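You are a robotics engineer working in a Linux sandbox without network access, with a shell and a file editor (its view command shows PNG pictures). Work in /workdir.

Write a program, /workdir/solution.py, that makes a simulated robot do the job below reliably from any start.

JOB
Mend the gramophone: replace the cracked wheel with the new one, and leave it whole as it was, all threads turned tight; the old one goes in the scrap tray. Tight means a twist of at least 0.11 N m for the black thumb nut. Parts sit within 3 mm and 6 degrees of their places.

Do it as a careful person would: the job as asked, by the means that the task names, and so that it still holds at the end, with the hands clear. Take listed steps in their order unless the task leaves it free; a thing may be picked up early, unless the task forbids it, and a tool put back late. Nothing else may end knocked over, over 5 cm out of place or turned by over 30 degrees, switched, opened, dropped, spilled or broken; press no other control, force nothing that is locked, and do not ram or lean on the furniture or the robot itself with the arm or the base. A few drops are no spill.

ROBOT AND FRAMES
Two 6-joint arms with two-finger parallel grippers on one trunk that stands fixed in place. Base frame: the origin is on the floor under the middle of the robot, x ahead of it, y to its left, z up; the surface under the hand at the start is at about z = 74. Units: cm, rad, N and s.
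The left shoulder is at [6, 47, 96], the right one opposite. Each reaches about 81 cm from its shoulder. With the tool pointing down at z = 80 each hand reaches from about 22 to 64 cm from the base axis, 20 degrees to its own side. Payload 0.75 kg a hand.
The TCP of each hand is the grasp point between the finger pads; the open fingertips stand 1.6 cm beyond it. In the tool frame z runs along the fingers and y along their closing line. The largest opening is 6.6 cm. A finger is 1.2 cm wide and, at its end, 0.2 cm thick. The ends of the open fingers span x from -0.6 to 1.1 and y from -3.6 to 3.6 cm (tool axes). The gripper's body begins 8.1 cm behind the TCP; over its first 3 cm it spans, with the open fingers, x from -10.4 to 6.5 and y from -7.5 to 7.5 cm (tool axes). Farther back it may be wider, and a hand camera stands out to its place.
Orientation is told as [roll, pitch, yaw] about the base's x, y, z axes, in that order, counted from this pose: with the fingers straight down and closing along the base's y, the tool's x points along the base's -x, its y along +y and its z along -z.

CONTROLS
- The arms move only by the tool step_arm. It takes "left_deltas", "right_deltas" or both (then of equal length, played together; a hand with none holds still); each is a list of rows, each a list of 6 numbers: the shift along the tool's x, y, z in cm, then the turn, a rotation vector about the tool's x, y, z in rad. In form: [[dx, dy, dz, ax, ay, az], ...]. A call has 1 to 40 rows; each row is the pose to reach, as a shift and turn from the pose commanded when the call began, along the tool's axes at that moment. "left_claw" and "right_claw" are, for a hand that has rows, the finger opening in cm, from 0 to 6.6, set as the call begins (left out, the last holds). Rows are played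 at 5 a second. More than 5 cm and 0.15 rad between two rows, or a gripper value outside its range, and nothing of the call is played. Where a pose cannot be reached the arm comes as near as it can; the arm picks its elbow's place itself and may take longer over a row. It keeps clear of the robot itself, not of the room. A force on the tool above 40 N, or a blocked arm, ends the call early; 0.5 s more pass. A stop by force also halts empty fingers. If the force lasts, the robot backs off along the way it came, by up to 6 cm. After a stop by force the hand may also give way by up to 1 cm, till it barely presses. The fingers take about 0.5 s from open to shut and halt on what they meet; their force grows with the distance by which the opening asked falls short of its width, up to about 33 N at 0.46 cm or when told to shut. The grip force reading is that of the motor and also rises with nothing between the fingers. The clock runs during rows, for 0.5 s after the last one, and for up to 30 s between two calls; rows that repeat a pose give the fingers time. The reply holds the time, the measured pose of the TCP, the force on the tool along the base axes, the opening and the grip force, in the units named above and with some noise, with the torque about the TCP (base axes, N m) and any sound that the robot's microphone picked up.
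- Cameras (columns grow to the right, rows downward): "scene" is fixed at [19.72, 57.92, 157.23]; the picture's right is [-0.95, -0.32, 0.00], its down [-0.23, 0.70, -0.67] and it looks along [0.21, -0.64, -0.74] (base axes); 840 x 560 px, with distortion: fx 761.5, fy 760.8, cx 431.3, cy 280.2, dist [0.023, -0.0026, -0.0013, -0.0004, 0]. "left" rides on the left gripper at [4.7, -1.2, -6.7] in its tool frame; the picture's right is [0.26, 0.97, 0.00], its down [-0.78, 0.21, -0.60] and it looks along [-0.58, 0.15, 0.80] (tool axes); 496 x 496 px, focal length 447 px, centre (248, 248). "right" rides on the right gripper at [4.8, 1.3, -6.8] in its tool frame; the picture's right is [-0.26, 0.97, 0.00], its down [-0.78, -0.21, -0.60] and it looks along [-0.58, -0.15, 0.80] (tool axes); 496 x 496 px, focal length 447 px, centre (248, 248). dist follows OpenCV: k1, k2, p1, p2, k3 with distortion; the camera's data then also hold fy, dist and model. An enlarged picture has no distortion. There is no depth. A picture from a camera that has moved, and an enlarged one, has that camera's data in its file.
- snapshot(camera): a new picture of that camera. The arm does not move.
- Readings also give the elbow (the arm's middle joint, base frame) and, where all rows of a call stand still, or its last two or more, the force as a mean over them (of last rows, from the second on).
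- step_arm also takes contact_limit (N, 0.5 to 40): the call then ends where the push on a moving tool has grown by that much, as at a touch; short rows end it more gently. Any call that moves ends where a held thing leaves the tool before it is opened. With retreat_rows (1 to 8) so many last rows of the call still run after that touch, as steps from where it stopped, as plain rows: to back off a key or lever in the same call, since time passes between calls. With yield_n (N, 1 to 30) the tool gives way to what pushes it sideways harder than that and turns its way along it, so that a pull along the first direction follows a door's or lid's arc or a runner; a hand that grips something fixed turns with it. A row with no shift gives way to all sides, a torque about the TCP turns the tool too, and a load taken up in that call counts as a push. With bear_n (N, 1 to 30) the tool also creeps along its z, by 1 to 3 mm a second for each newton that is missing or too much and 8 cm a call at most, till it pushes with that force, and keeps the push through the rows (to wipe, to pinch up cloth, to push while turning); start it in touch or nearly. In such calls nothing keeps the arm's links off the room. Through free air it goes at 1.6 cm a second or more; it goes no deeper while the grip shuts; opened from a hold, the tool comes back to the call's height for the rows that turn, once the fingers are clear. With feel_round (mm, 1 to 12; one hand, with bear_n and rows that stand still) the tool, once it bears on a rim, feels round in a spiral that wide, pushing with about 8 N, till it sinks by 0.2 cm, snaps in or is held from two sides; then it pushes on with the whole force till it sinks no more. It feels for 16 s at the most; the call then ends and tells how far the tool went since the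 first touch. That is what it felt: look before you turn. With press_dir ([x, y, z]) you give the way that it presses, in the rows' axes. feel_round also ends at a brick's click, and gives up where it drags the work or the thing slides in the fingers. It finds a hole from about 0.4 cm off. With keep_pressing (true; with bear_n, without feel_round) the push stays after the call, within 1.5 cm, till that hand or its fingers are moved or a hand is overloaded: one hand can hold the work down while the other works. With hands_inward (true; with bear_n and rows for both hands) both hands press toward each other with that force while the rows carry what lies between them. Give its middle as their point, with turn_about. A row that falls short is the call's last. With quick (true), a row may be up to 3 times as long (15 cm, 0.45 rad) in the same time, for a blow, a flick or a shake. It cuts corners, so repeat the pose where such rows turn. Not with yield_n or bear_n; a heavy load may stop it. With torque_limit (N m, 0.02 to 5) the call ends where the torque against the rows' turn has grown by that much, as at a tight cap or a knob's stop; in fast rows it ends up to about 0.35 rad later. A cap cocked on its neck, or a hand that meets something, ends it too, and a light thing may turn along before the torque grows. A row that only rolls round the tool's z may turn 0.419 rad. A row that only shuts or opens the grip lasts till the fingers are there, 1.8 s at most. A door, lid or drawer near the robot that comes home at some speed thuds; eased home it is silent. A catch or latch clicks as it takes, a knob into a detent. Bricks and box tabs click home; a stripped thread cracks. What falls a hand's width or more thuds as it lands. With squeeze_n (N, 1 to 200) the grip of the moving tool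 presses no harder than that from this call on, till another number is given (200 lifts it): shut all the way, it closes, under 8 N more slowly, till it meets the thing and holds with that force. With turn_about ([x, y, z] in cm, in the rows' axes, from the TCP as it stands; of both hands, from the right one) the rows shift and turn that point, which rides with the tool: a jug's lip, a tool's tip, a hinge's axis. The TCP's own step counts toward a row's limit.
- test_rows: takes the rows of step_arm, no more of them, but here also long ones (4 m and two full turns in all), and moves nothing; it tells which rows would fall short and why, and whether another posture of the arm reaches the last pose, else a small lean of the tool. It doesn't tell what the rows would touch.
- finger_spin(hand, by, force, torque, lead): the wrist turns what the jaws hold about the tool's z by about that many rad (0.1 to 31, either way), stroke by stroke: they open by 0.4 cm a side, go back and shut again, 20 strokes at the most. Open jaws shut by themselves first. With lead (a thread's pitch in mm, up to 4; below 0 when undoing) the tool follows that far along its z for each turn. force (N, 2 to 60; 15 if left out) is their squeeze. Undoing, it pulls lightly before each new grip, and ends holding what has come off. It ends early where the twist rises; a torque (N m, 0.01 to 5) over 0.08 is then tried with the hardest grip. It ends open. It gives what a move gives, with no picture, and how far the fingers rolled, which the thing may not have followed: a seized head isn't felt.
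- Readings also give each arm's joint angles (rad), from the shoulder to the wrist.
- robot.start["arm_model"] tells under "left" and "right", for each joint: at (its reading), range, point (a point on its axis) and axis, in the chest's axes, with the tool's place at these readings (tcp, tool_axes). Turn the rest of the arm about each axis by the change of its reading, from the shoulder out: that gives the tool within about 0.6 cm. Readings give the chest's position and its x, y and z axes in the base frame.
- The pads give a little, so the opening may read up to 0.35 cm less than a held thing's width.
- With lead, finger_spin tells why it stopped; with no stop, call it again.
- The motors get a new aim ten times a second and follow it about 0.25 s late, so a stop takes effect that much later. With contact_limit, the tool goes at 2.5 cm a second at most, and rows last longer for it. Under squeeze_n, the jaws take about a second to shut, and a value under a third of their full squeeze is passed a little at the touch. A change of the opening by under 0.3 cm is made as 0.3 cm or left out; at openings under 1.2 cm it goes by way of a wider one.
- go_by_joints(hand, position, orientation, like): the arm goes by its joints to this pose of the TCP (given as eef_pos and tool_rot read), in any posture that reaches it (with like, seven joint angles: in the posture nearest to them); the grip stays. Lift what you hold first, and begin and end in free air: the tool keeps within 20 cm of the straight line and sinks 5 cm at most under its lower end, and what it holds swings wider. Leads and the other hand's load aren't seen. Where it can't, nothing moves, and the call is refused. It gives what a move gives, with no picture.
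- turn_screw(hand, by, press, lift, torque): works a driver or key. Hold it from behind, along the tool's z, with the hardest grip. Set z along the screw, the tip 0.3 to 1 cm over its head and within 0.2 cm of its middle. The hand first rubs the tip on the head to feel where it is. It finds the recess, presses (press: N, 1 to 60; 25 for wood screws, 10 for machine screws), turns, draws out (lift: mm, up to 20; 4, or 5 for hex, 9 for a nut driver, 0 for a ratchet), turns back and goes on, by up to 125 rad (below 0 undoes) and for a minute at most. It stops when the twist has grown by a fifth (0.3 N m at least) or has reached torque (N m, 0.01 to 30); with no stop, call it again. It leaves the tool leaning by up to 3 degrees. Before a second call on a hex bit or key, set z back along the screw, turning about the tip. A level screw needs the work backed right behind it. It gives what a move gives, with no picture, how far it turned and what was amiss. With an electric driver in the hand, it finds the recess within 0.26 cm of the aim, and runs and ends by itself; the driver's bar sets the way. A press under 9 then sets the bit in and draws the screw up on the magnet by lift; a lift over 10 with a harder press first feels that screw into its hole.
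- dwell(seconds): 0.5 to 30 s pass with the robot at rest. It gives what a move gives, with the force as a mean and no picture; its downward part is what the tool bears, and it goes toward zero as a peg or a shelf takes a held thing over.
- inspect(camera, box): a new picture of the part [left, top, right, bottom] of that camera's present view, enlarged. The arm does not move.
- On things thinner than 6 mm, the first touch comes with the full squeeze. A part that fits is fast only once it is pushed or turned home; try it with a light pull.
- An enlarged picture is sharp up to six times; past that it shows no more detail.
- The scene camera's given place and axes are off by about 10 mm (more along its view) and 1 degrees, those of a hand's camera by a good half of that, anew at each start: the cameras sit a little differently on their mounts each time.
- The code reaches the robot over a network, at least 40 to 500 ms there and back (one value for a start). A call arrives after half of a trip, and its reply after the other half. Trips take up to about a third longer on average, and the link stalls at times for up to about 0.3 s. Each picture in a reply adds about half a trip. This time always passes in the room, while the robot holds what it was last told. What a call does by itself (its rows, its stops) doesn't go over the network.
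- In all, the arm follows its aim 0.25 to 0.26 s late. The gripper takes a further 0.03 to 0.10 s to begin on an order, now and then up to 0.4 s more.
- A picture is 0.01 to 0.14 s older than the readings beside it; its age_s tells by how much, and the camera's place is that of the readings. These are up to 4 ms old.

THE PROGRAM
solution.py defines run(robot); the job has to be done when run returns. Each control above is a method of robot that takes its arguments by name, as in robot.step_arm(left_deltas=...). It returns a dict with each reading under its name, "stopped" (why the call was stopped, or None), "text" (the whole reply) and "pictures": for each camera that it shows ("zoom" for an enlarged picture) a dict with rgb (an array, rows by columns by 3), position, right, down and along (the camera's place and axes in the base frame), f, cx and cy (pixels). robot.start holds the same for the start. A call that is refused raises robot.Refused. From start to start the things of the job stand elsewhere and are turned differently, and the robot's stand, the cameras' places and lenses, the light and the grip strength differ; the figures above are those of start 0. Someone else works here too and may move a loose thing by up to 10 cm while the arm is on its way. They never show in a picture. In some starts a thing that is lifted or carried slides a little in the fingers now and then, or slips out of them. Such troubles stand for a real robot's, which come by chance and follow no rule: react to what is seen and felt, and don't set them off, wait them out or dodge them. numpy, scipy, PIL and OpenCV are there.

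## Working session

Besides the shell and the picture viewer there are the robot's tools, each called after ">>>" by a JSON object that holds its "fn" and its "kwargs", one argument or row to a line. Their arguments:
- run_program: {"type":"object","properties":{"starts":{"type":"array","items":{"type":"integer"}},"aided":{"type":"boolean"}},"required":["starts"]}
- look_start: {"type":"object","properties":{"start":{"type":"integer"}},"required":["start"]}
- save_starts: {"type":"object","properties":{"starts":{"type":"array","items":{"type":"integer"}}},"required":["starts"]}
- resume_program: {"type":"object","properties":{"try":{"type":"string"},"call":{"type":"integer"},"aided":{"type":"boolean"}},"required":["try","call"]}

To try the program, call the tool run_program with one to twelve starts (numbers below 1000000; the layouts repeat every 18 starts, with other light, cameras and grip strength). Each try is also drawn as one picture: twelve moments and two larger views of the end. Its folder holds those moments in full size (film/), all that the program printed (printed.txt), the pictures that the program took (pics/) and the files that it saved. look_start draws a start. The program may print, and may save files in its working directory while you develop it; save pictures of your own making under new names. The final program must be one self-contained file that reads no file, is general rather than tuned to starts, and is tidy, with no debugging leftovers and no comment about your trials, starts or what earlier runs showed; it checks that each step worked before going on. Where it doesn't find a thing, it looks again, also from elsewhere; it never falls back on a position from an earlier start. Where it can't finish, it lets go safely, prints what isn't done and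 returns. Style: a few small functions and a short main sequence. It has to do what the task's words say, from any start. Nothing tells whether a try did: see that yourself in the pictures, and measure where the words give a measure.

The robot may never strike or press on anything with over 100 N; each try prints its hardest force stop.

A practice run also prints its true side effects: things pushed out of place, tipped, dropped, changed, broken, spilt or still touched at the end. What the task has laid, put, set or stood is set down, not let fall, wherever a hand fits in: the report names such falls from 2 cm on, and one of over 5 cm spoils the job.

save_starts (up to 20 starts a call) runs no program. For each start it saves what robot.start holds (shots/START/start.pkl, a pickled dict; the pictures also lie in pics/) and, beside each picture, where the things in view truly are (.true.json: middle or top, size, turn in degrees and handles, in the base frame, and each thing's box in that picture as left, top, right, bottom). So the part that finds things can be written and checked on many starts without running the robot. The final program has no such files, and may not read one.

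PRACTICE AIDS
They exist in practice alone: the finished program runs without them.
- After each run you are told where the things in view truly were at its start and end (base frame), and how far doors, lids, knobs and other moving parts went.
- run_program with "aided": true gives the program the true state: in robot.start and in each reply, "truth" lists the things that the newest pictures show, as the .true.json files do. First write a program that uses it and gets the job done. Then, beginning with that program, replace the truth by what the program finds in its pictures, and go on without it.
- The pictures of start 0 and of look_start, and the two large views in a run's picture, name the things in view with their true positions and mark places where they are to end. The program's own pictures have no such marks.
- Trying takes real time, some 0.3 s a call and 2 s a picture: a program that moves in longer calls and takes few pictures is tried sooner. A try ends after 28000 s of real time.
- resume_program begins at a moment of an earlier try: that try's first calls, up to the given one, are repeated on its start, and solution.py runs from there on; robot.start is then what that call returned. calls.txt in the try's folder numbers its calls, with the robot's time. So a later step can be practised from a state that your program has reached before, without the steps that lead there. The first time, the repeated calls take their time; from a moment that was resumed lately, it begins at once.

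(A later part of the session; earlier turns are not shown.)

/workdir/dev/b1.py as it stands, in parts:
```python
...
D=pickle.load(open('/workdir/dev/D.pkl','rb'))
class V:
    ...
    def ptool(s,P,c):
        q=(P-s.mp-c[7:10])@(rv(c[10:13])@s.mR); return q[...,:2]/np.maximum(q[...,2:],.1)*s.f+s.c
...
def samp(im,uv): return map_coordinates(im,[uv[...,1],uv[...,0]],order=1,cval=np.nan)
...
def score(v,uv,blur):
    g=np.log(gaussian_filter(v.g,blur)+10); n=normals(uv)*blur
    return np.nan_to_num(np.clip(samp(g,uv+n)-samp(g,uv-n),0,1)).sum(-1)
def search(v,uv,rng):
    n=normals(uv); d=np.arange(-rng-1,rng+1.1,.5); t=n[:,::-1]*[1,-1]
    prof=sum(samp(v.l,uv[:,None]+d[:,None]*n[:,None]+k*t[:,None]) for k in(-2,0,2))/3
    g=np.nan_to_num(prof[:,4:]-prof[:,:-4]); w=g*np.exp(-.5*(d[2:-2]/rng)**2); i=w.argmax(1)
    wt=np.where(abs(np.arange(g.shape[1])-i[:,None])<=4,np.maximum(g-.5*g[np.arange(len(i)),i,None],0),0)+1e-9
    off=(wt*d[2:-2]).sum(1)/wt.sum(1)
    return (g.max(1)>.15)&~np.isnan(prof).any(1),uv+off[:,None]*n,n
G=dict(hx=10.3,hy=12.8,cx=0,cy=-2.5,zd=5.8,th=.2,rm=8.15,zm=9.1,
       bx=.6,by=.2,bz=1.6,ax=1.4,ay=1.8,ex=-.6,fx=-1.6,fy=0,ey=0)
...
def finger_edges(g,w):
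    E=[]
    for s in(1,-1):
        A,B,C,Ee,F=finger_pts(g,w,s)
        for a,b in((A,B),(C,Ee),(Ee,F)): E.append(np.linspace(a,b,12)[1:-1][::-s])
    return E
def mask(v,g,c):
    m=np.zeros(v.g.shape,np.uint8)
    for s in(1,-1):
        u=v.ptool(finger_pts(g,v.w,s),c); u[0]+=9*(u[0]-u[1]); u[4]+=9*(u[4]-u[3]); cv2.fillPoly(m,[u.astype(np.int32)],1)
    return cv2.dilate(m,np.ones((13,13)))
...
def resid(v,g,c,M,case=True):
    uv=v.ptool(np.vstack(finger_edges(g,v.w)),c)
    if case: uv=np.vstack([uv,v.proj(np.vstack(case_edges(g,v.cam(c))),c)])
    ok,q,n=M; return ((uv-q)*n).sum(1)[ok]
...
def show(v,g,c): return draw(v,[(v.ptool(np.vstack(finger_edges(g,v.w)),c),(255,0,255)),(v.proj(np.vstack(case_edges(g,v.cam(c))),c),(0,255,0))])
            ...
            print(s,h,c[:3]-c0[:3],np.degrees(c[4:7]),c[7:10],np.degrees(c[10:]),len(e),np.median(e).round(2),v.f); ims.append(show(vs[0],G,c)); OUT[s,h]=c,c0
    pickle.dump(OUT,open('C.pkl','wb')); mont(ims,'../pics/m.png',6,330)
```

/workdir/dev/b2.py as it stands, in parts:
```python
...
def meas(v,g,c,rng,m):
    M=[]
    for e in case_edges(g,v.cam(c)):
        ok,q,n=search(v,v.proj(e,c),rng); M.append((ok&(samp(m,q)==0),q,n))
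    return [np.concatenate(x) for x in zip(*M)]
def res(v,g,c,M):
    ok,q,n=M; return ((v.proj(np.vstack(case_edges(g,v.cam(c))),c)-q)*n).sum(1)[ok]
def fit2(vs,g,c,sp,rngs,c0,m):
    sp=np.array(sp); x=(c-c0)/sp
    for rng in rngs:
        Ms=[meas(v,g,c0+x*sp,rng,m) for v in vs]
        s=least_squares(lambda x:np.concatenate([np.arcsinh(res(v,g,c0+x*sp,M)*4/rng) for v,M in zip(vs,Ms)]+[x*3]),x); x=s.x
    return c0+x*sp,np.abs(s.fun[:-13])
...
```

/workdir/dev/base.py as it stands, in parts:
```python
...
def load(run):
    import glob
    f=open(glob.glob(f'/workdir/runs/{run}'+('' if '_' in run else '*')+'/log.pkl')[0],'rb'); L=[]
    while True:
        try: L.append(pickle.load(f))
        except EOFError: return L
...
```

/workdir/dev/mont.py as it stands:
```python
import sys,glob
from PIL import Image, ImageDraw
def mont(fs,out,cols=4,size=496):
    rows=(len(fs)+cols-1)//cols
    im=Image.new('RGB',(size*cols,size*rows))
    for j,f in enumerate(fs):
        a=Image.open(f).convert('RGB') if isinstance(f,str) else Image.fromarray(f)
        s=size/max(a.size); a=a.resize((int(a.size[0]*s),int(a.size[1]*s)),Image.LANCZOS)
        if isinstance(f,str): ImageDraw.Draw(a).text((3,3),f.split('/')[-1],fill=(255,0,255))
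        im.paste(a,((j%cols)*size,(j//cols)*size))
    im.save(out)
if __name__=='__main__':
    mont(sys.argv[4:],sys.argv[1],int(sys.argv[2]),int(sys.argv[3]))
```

View /workdir/pics/m.png

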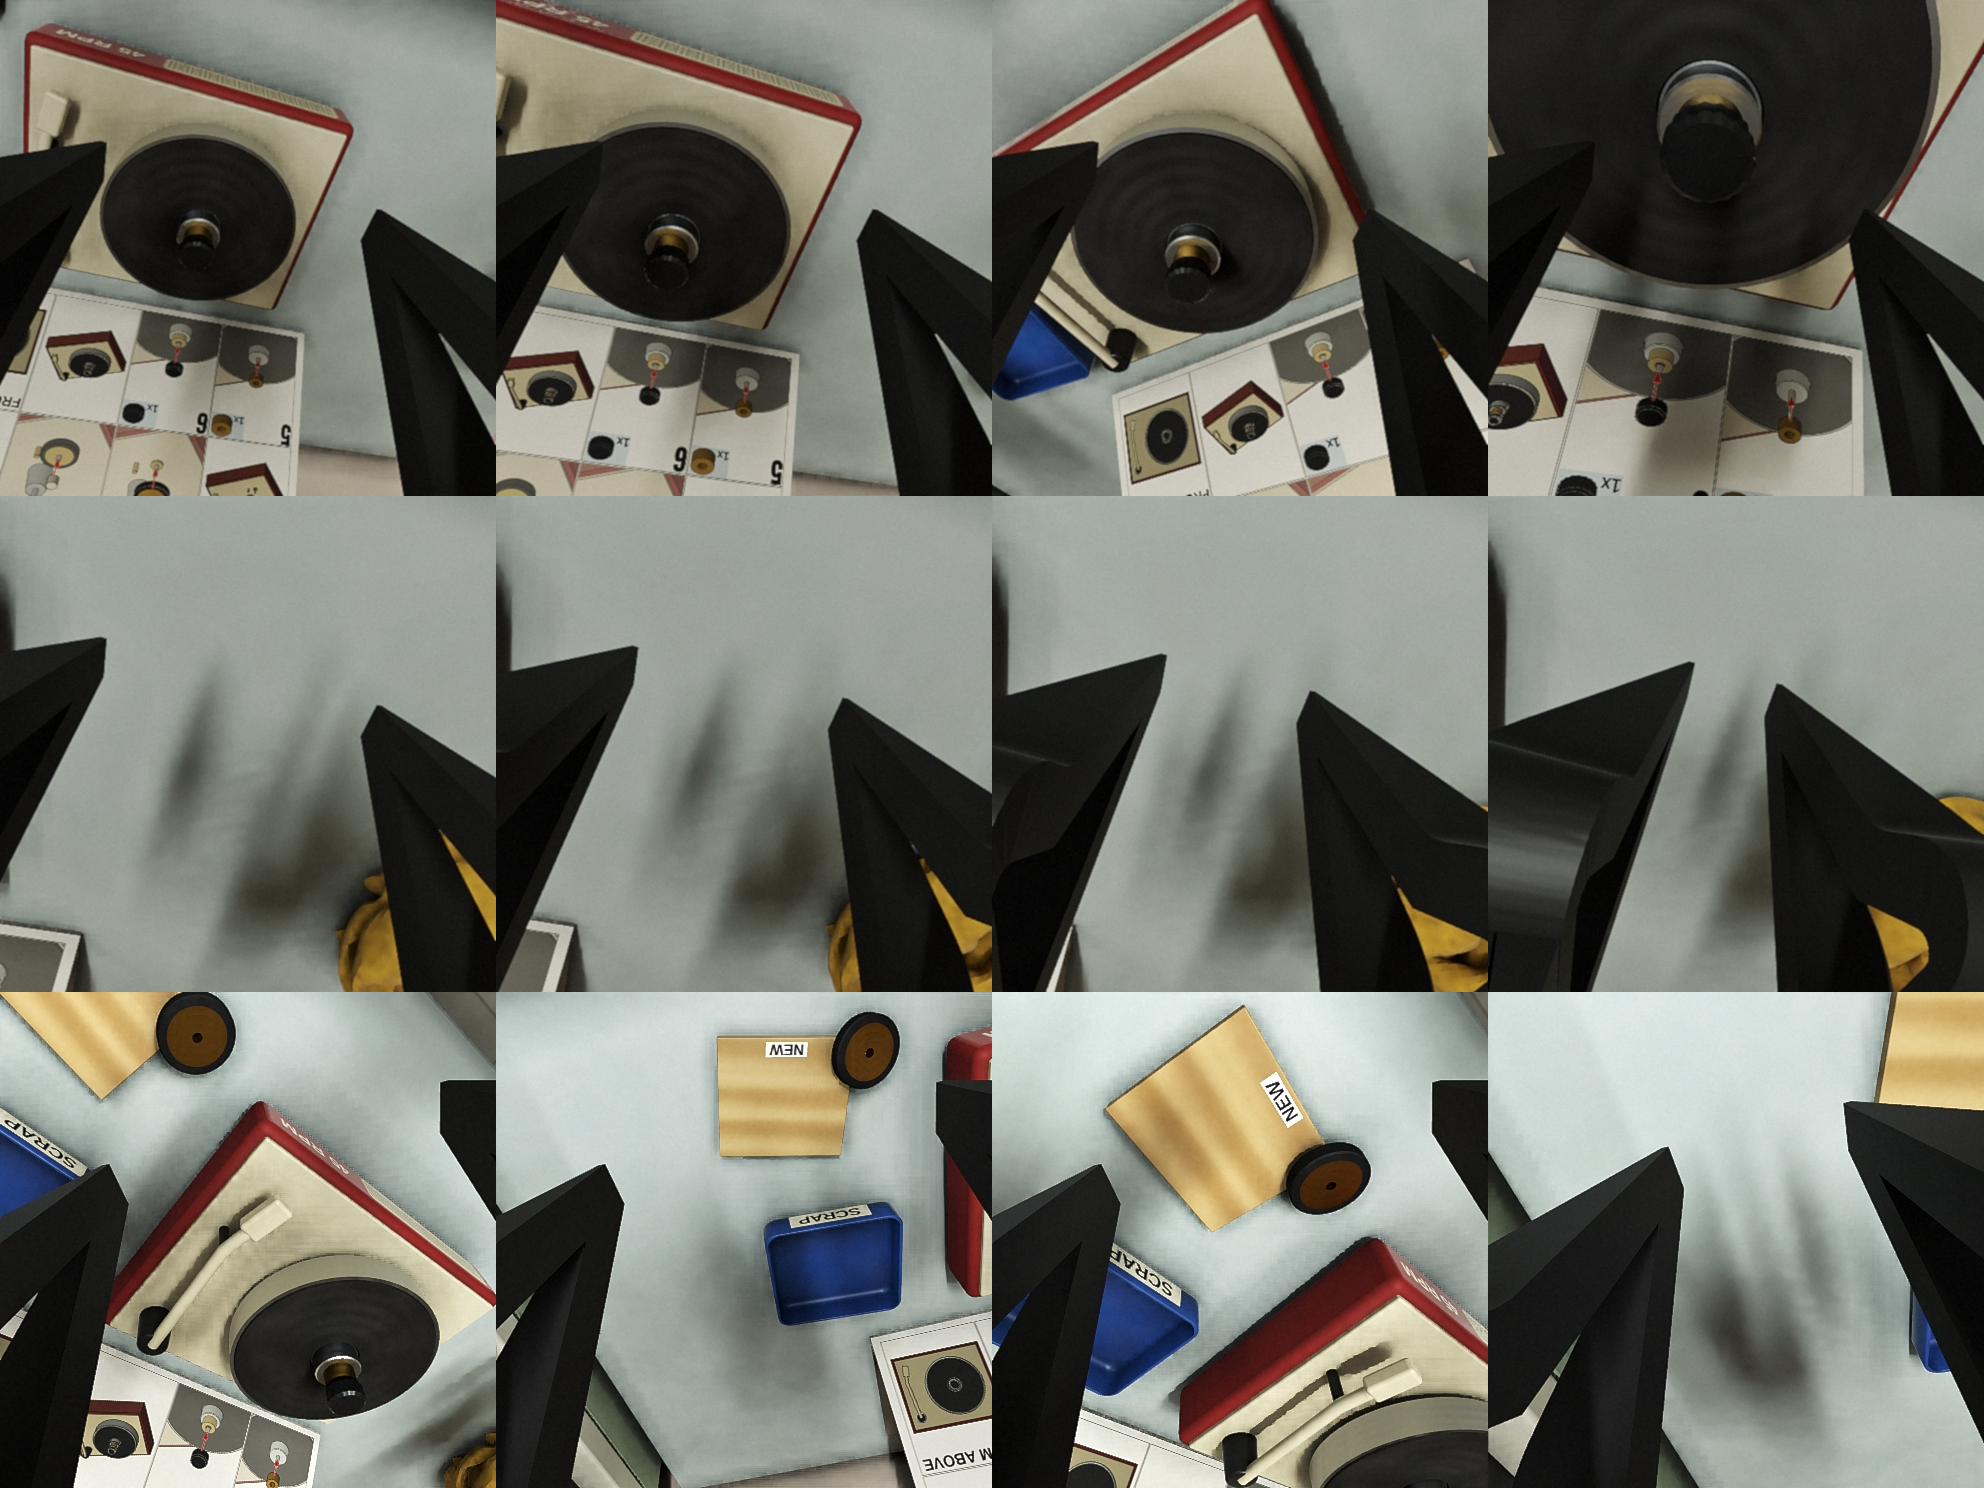

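View /workdir/start0/pics/000_scene.png

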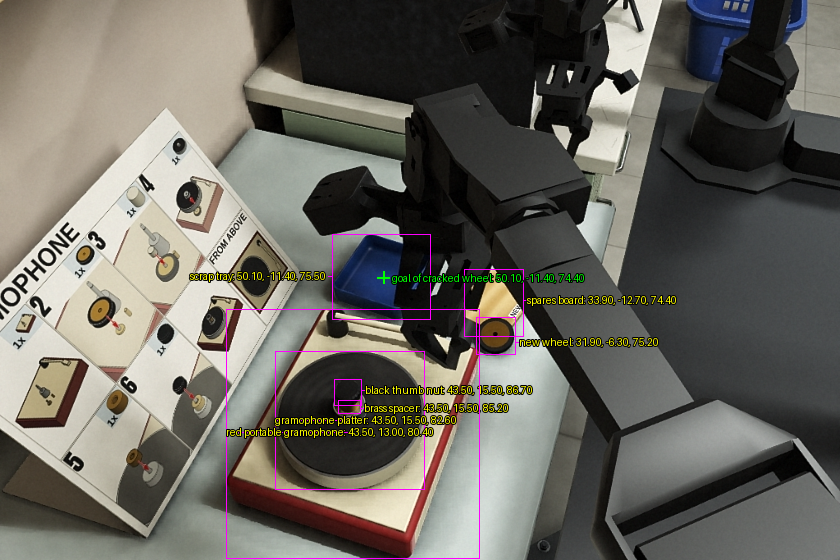

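```bash
cd /workdir/dev; cat > b3.py <<'E'
from b1 import *
from scipy.ndimage import distance_transform_edt as edt
C2=pickle.load(open('C2.pkl','rb'))
keys=['bx','by','ax','ay','ex','ey','fx','fy','bz']
items=[]
for s in D:
    for j in (11,12,13):
        v=V(*D[s][j][:3]); m=v.g<55; v.sd=edt(~m)-edt(m); items.append((s,v))
S=list(D)
def unpack(x):
    g=dict(G); g.update(zip(keys,x)); cs={}
    for i,s in enumerate(S):
        c=C2[s][0].copy(); c[7:10]+=x[len(keys)+3*i:][:3]; cs[s]=c
    return g,cs
def f(x):
    g,cs=unpack(x)
    r=[np.nan_to_num(samp(v.sd,v.ptool(np.vstack(finger_edges(g,v.w)),cs[s]))) for s,v in items]
    return np.concatenate(r+[x[len(keys):]*10])
x=np.r_[.7,.2,1.6,1.5,-.25,0,-1.2,0,1.6,np.zeros(3*len(S))]
o=least_squares(f,x,loss='soft_l1',diff_step=1e-3); g,cs=unpack(o.x)
print({k:round(g[k],3) for k in keys},np.median(abs(o.fun))); print(o.x[len(keys):].reshape(-1,3))
mont([show(v,g,cs[s]) for s,v in items[:6]],'../pics/m.png',3,660)
E
python3 b3.py
```

```text
{'bx': np.float64(0.96), 'by': np.float64(0.23), 'ax': np.float64(1.472), 'ay': np.float64(1.441), 'ex': np.float64(0.003), 'ey': np.float64(0.014), 'fx': np.float64(-1.74), 'fy': np.float64(0.491), 'bz': np.float64(1.166)} 1.1494860277353014
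[[ 0.018  0.086 -0.793]
 [ 0.119 -0.166  0.064]
 [-0.084  0.013 -0.384]
 [ 0.618  0.079 -0.618]
 [ 0.105  0.153 -1.371]
 [ 0.32   0.242 -0.339]
 [-0.162  0.074 -0.354]
 [ 0.642  0.147  0.209]]
```

View /workdir/pics/m.png

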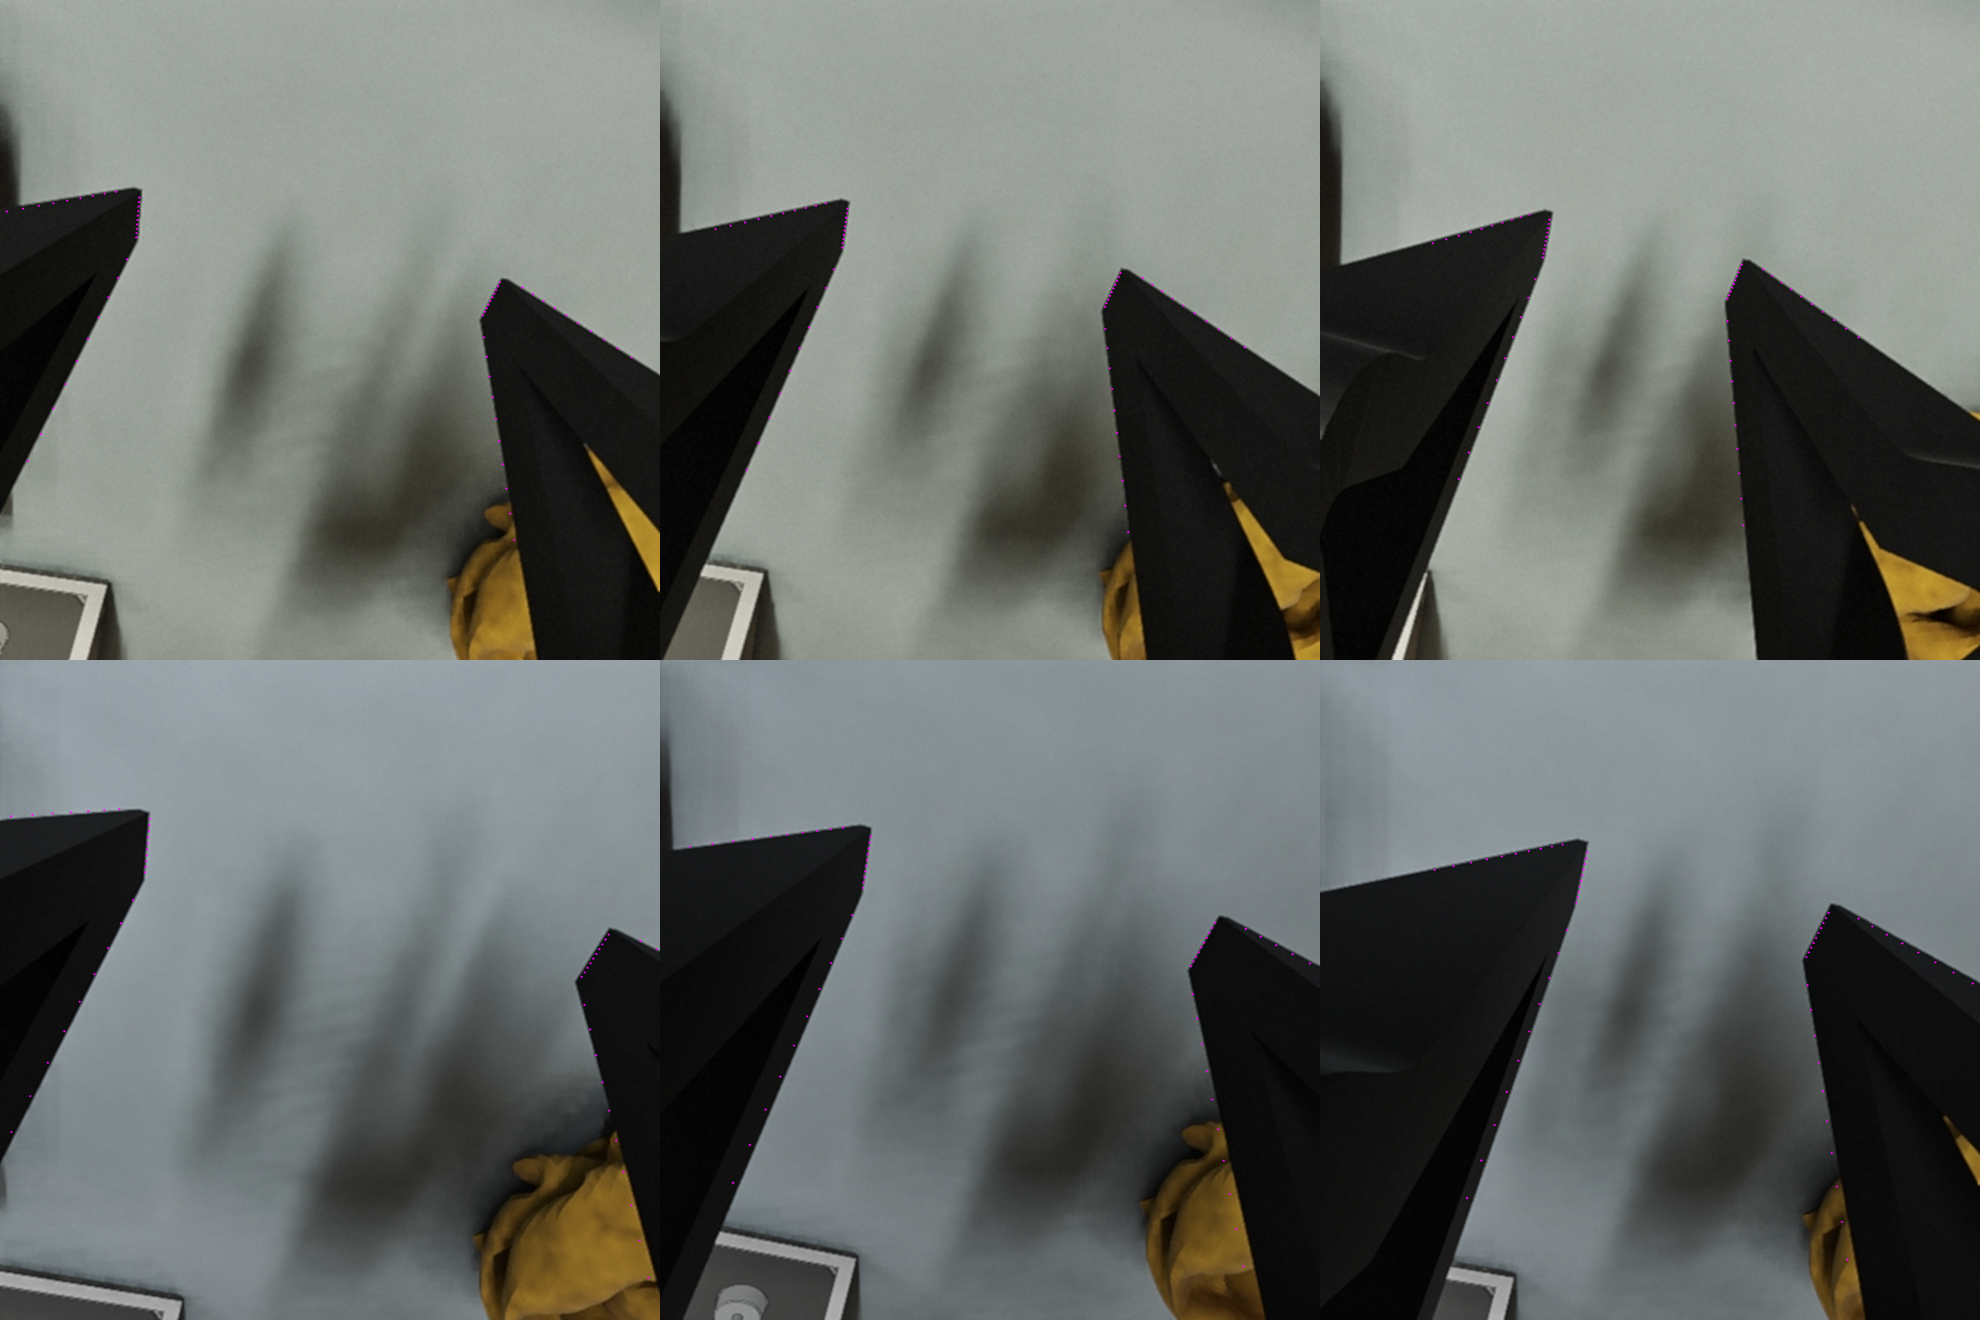

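```bash
cd /workdir/dev; cat > b3.py <<'E'
from b1 import *
from scipy.ndimage import distance_transform_edt as edt
keys=['by','ax','ay','ex','ey','fx','fy']
G.update(bx=.75,by=.2,ax=1.3,ay=1.45,ex=-.25,ey=0,fx=-1.2,fy=0)
items=[];S=[]
for s in D:
  for h,js in (('left',(11,12,13)),('right',(23,24,25))):
    S.append((s,h))
    for j in js:
        v=V(*D[s][j][:3]); m=v.g<55; v.sd=edt(~m)-edt(m); items.append(((s,h),v))
SPF=np.array([.5,.5,.5,.012,.012,.012]); n=len(keys)
def unpack(x):
    g=dict(G); g.update(zip(keys,x))
    return g,{s:np.r_[np.zeros(7),x[n+6*i:][:6]*SPF] for i,s in enumerate(S)}
x=np.r_[[G[k] for k in keys],np.zeros(6*len(S))]
for i,s in enumerate(S):
    a=np.arange(-1.5,1.51,.15); T=np.stack(np.meshgrid(a,a,a),-1).reshape(-1,1,3)
    sc=sum(score(v,v.ptool(e-T,np.zeros(13)),5) for k,v in items if k==s for e in finger_edges(G,v.w)); x[n+6*i:n+6*i+3]=T[sc.argmax(),0]/.5
for rng in (20,12,6,4):
    g,cs=unpack(x); Ms=[[np.concatenate(z) for z in zip(*[search(v,v.ptool(e,cs[s]),rng) for e in finger_edges(g,v.w)])] for s,v in items]
    def f(x):
        g,cs=unpack(x); return np.concatenate([np.arcsinh(resid(v,g,cs[s],M,False)*4/rng) for (s,v),M in zip(items,Ms)]+[x[n:]*.5])
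    o=least_squares(f,x,max_nfev=12); x=o.x; g,cs=unpack(x)
    print({k:float(round(g[k],3)) for k in keys},np.median(abs(o.fun)))
for s in S: print(s,cs[s][7:10],np.degrees(cs[s][10:]))
pickle.dump((g,cs),open('F.pkl','wb'))
mont([show(v,g,cs[s]) for s,v in items[3:9]],'../pics/m.png',3,660)
C2=pickle.load(open('C2.pkl','rb'))
for s in C2: print(s,C2[s][0][7:10],np.degrees(C2[s][0][10:]))
E
time python3 b3.py
```

```text
{'by': 0.252, 'ax': 1.377, 'ay': 1.615, 'ex': -0.213, 'ey': 0.007, 'fx': -1.793, 'fy': 0.414} 0.08859320339595864
{'by': 0.251, 'ax': 1.386, 'ay': 1.605, 'ex': -0.213, 'ey': 0.004, 'fx': -1.885, 'fy': 0.471} 0.13223272115416104
{'by': 0.232, 'ax': 1.377, 'ay': 1.614, 'ex': -0.218, 'ey': 0.002, 'fx': -1.897, 'fy': 0.473} 0.24652972714858323
{'by': 0.225, 'ax': 1.376, 'ay': 1.618, 'ex': -0.22, 'ey': 0.002, 'fx': -1.894, 'fy': 0.473} 0.3412892686364672
(0, 'left') [ 0.897 -0.112 -1.099] [-0.147 -0.021 -0.366]
(0, 'right') [-0.546 -0.539  0.213] [ 0.323 -0.082 -0.155]
(2, 'left') [-0.716 -0.511  0.889] [0.202 0.086 0.328]
(2, 'right') [-0.119  0.268  0.901] [-0.906 -0.236 -0.419]
(5, 'left') [-0.022 -0.704 -0.183] [-0.483  0.038 -0.088]
(5, 'right') [ 0.35  -0.217 -0.576] [-0.472 -0.272 -0.008]
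(7, 'left') [ 0.581 -0.129 -0.27 ] [-0.309  0.167 -0.389]
(7, 'right') [-0.187 -0.167  0.826] [0.078 0.138 0.528]
(9, 'left') [ 0.26   0.442 -1.524] [0.598 0.373 0.071]
(9, 'right') [-0.63   0.588  1.112] [-0.28  -0.312 -0.197]
(13, 'left') [ 0.374 -0.188  0.103] [-0.684 -0.574 -0.728]
(13, 'right') [-0.489  0.258  0.069] [ 0.703 -0.628 -0.515]
(16, 'left') [-0.727  0.305  0.012] [ 0.04  -0.246  0.025]
(16, 'right') [-0.54   0.49   1.218] [ 0.174 -0.377  0.207]
(17, 'left') [-0.699  0.577  1.401] [0.132 0.163 0.068]
(17, 'right') [ 0.277 -0.161  0.501] [ 0.478 -0.13  -0.6  ]
0 [ 1.163 -0.162 -0.728] [-0.162 -0.432  0.009]
2 [-0.61  -0.315  0.342] [ 0.746  0.032 -0.01 ]
5 [ 0.319 -0.68  -0.199] [-0.26  -0.356  0.054]
7 [-0.058 -0.214 -0.295] [-0.537  2.209 -0.077]
9 [ 0.344  0.132 -0.674] [-0.211  0.65  -0.184]
13 [ 0.176 -0.414 -0.147] [-0.997  0.555 -0.049]
16 [-0.27   0.214 -0.043] [-0.041 -0.989  0.026]
17 [-1.36   0.3    0.583] [-0.786  2.566 -0.147]
real	0m19.505s
user	0m22.715s
sys	0m0.236s
```

View /workdir/pics/m.png

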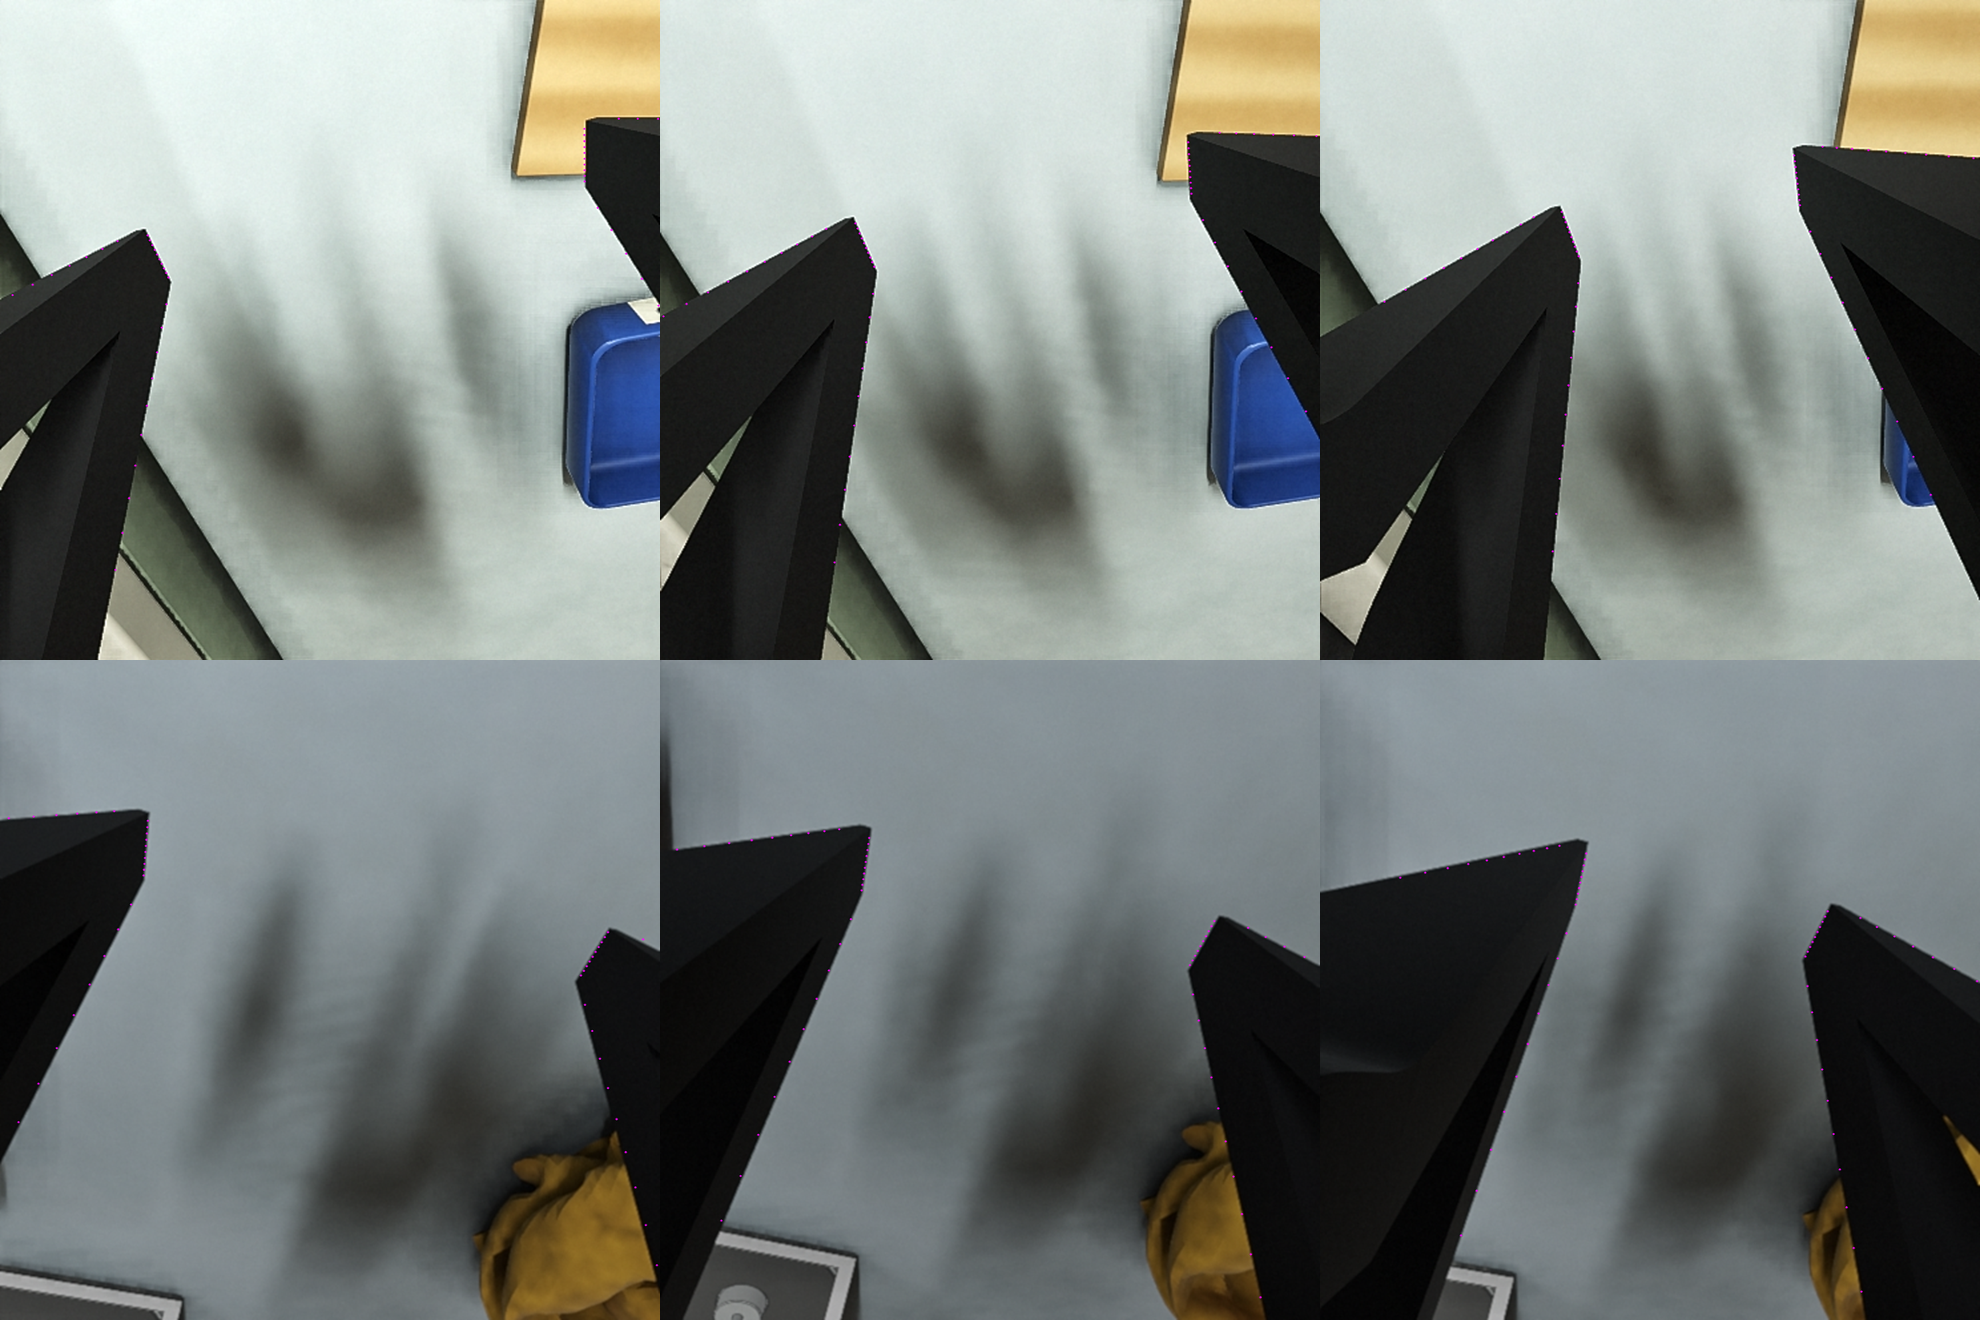

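```bash
cd /workdir/dev; cat > b4.py <<'E'
from b2 import *
from scipy.sparse import lil_matrix
g,cs=pickle.load(open('F.pkl','rb')); C2=pickle.load(open('C2.pkl','rb'))
items=[]
SP1=[1,1,1,1e-5,.05,.05,.05]+[1e-6]*6
for s in D:
    S=[t for t in D[s][1][3] if 'platter' in t['name']][0]['centre']
    c0=cs[s,'left'].copy(); c0[:3]=S[0],S[1],74; c=c0.copy(); c[:7]=C2[s][0][:7]
    vs=[V(*D[s][j][:3]) for j in range(1,10)]; m=mask(vs[0],g,c).astype(float)
    c,e=fit2(vs[1:4],g,c,SP1,(20,12,6),c0,m)
    for j,v in enumerate(vs):
        ci,e=fit2([v],g,c,np.array(SP1)*.5,(20,12,6,3),c,m); items.append([s,j+1,v,ci,c0,m,c])
keys=['hx','hy','cx','cy','th','zm']; n=len(keys)
for it in range(2):
    Ms=[meas(v,g,ci,3,m) for s,j,v,ci,c0,m,c in items]
    def f(x):
        gg=dict(g); gg.update(zip(keys,x)); out=[]
        for i,((s,j,v,ci,c0,m,c),M) in enumerate(zip(items,Ms)):
            cc=ci.copy(); cc[[0,1,2,4,5,6]]+=x[n+6*i:n+6*i+6]*[1,1,1,.05,.05,.05]; out.append(np.r_[np.arcsinh(res(v,gg,cc,M)*2),(cc-c)[:7]/SP1[:7]])
        return out
    x=np.r_[[g[k] for k in keys],np.zeros(6*len(items))]; L=np.cumsum([0]+[len(o) for o in f(x)]); sp=lil_matrix((L[-1],len(x))); sp[:,:n]=1
    for i in range(len(items)): sp[L[i]:L[i+1],n+6*i:n+6*i+6]=1
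    o=least_squares(lambda x:np.concatenate(f(x)),x,jac_sparsity=sp,max_nfev=25,x_scale='jac'); x=o.x; g.update(zip(keys,x))
    for i,t in enumerate(items): t[3][[0,1,2,4,5,6]]+=x[n+6*i:n+6*i+6]*[1,1,1,.05,.05,.05]
    print({k:float(round(g[k],3)) for k in keys},np.median(abs(o.fun))/2)
for (s,j,v,ci,c0,m,c),M in zip(items,Ms): print(s,j,c0[:3]-ci[:3],np.degrees(ci[4:7]),M[0].sum(),np.median(abs(res(v,g,ci,M))).round(2))
pickle.dump(g,open('G.pkl','wb'))
mont([show(v,g,ci) for s,j,v,ci,c0,m,c in items[:9]],'../pics/m.png',3,600)
E
time python3 b4.py
```

```text
{'hx': 10.277, 'hy': 12.759, 'cx': -0.081, 'cy': -2.453, 'th': -0.102, 'zm': 9.137} 0.16377230995089567
{'hx': 10.274, 'hy': 12.761, 'cx': -0.096, 'cy': -2.452, 'th': -0.142, 'zm': 9.146} 0.16525498592120208
0 1 [-0.061  0.19  -0.118] [1.48  1.873 1.59 ] 139 0.2
0 2 [-0.07   0.461 -0.068] [0.918 2.044 1.714] 106 0.13
0 3 [-0.152  0.47   0.08 ] [0.267 2.433 1.758] 114 0.28
0 4 [0.082 0.414 0.139] [-0.172  2.98   1.603] 132 0.27
0 5 [0.099 0.612 0.253] [0.187 2.119 2.071] 42 0.15
0 6 [0.054 0.309 0.267] [1.447 2.674 1.577] 70 0.12
0 7 [0.131 0.637 0.208] [-0.582  2.944  2.167] 51 0.11
0 8 [-0.013  0.446  0.251] [-0.01   1.716  1.572] 57 0.1
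0 9 [-0.044  0.602  0.567] [-0.8    3.273  1.74 ] 47 0.08
2 1 [ 0.204 -0.305 -0.225] [ 2.549 -2.037  2.363] 128 0.21
2 2 [ 0.068  0.001 -0.136] [ 2.428 -1.795  1.805] 100 0.12
2 3 [0.094 0.152 0.02 ] [ 2.404 -1.31   1.516] 109 0.28
2 4 [0.254 0.163 0.056] [ 2.348 -0.275  1.697] 124 0.28
2 5 [ 0.068 -0.045  0.071] [ 2.331 -1.418  1.34 ] 36 0.05
2 6 [-0.035 -0.37   0.083] [ 3.8   -1.838  1.624] 52 0.29
2 7 [ 0.515 -0.149 -0.017] [3.16  0.357 2.203] 44 0.15
2 8 [ 0.359  0.077 -0.04 ] [2.005 0.142 2.491] 42 0.11
2 9 [0.094 0.229 0.294] [ 2.358 -0.432  1.446] 37 0.06
5 1 [ 0.043  0.672 -0.064] [1.29  3.521 0.098] 97 0.13
5 2 [ 0.118  0.816 -0.003] [1.115 3.664 0.437] 106 0.16
5 3 [0.031 0.79  0.127] [0.637 3.957 0.617] 115 0.33
5 4 [0.174 0.682 0.188] [0.025 4.196 0.464] 134 0.28
5 5 [0.335 0.886 0.182] [0.431 3.258 0.753] 44 0.1
5 6 [0.225 0.673 0.255] [1.82  3.712 0.277] 67 0.19
5 7 [0.328 0.97  0.182] [-0.514  4.477  1.017] 54 0.09
5 8 [0.241 0.758 0.201] [-0.119  3.246  0.643] 42 0.06
5 9 [-0.     0.707  0.414] [-0.3    4.423  0.792] 43 0.06
7 1 [-0.623 -0.128  0.431] [-5.352  2.273 -0.13 ] 140 0.25
7 2 [-0.555 -0.457  0.325] [-4.984  1.056  0.614] 136 0.16
7 3 [-0.374 -0.322  0.431] [-4.747  0.498  0.817] 128 0.23
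7 4 [-0.035 -0.049  0.379] [-4.399  0.015  0.322] 137 0.26
7 5 [-0.507 -0.249  0.498] [-4.346 -0.712 -0.171] 47 0.12
7 6 [-1.529 -1.364 -0.832] [-3.955 -4.295  2.66 ] 52 0.45
7 7 [0.194 0.05  0.071] [-5.66   1.639  0.3  ] 45 0.42
7 8 [-0.692 -0.379  0.072] [-4.043 -0.492  0.125] 51 0.23
7 9 [-0.257  0.086  0.949] [-5.788  0.832  1.062] 54 0.1
9 1 [-0.108 -0.247 -0.051] [0.479 1.366 3.447] 112 0.13
9 2 [-0.087 -0.071 -0.172] [0.446 1.308 3.637] 115 0.17
9 3 [-0.095  0.064  0.16 ] [0.242 1.367 3.736] 121 0.31
9 4 [0.102 0.166 0.16 ] [-0.117  0.984  3.524] 137 0.26
9 5 [0.11  0.234 0.059] [-0.698  0.345  3.607] 48 0.09
9 6 [0.078 0.14  0.053] [0.379 0.919 3.316] 64 0.13
9 7 [0.257 0.239 0.056] [-0.707  2.278  3.711] 52 0.14
9 8 [0.077 0.156 0.06 ] [-1.061  1.049  3.713] 55 0.09
9 9 [-0.051  0.199  0.507] [-0.458  2.072  3.694] 47 0.05
13 1 [-0.385 -0.185 -0.053] [-1.887  1.632 -1.902] 140 0.15
13 2 [-0.324 -0.102  0.089] [-2.351  1.554 -1.451] 132 0.15
13 3 [-0.245 -0.021  0.222] [-2.269  1.639 -1.37 ] 125 0.28
13 4 [0.143 0.128 0.175] [-2.105  1.735 -1.583] 133 0.25
13 5 [-0.055 -0.206  0.306] [-0.323  0.577 -1.927] 43 0.09
13 6 [-0.597 -0.464 -0.143] [-0.899 -0.091 -0.349] 53 0.39
13 7 [ 0.346  0.478 -0.007] [-3.893  2.29  -1.701] 43 0.44
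13 8 [-0.508 -0.123 -0.076] [-1.329 -0.399 -1.595] 48 0.22
13 9 [-0.149  0.393  0.833] [-3.957  2.038 -1.311] 53 0.09
16 1 [0.122 0.259 0.031] [ 1.503  2.444 -0.185] 124 0.21
16 2 [0.07  0.553 0.288] [ 0.647  2.786 -0.168] 129 0.14
16 3 [0.054 0.475 0.272] [0.823 3.044 0.001] 128 0.32
16 4 [0.177 0.461 0.254] [ 0.737  2.935 -0.26 ] 155 0.22
16 5 [0.323 0.433 0.149] [ 1.209  2.115 -0.575] 36 0.04
16 6 [0.156 0.459 0.121] [ 1.465  2.538 -0.55 ] 57 0.16
16 7 [0.315 0.525 0.142] [0.152 3.672 0.211] 49 0.2
16 8 [0.11  0.517 0.137] [-0.202  1.983 -0.135] 45 0.07
16 9 [0.09  0.705 0.808] [-0.556  4.025 -0.121] 53 0.09
17 1 [-0.645 -0.76  -0.055] [-2.758  1.729 -0.595] 134 0.22
17 2 [-0.509 -0.494  0.107] [-3.432  0.842  0.008] 132 0.17
17 3 [-0.347 -0.393  0.265] [-3.371 -0.146  0.163] 123 0.25
17 4 [-0.035 -0.141  0.223] [-3.59  -0.871 -0.062] 144 0.21
17 5 [-0.192 -0.392  0.264] [-3.434 -0.158 -0.318] 44 0.05
17 6 [-0.898 -0.461 -0.272] [-3.275 -3.07   0.374] 46 0.24
17 7 [ 0.243  0.053 -0.141] [-3.927  0.942  0.262] 36 0.41
17 8 [-0.542 -0.349 -0.069] [-3.096 -0.211 -0.036] 50 0.29
17 9 [-0.17   0.038  0.722] [-4.188  0.422  0.322] 54 0.1
real	0m23.453s
user	0m23.410s
sys	0m0.244s
```

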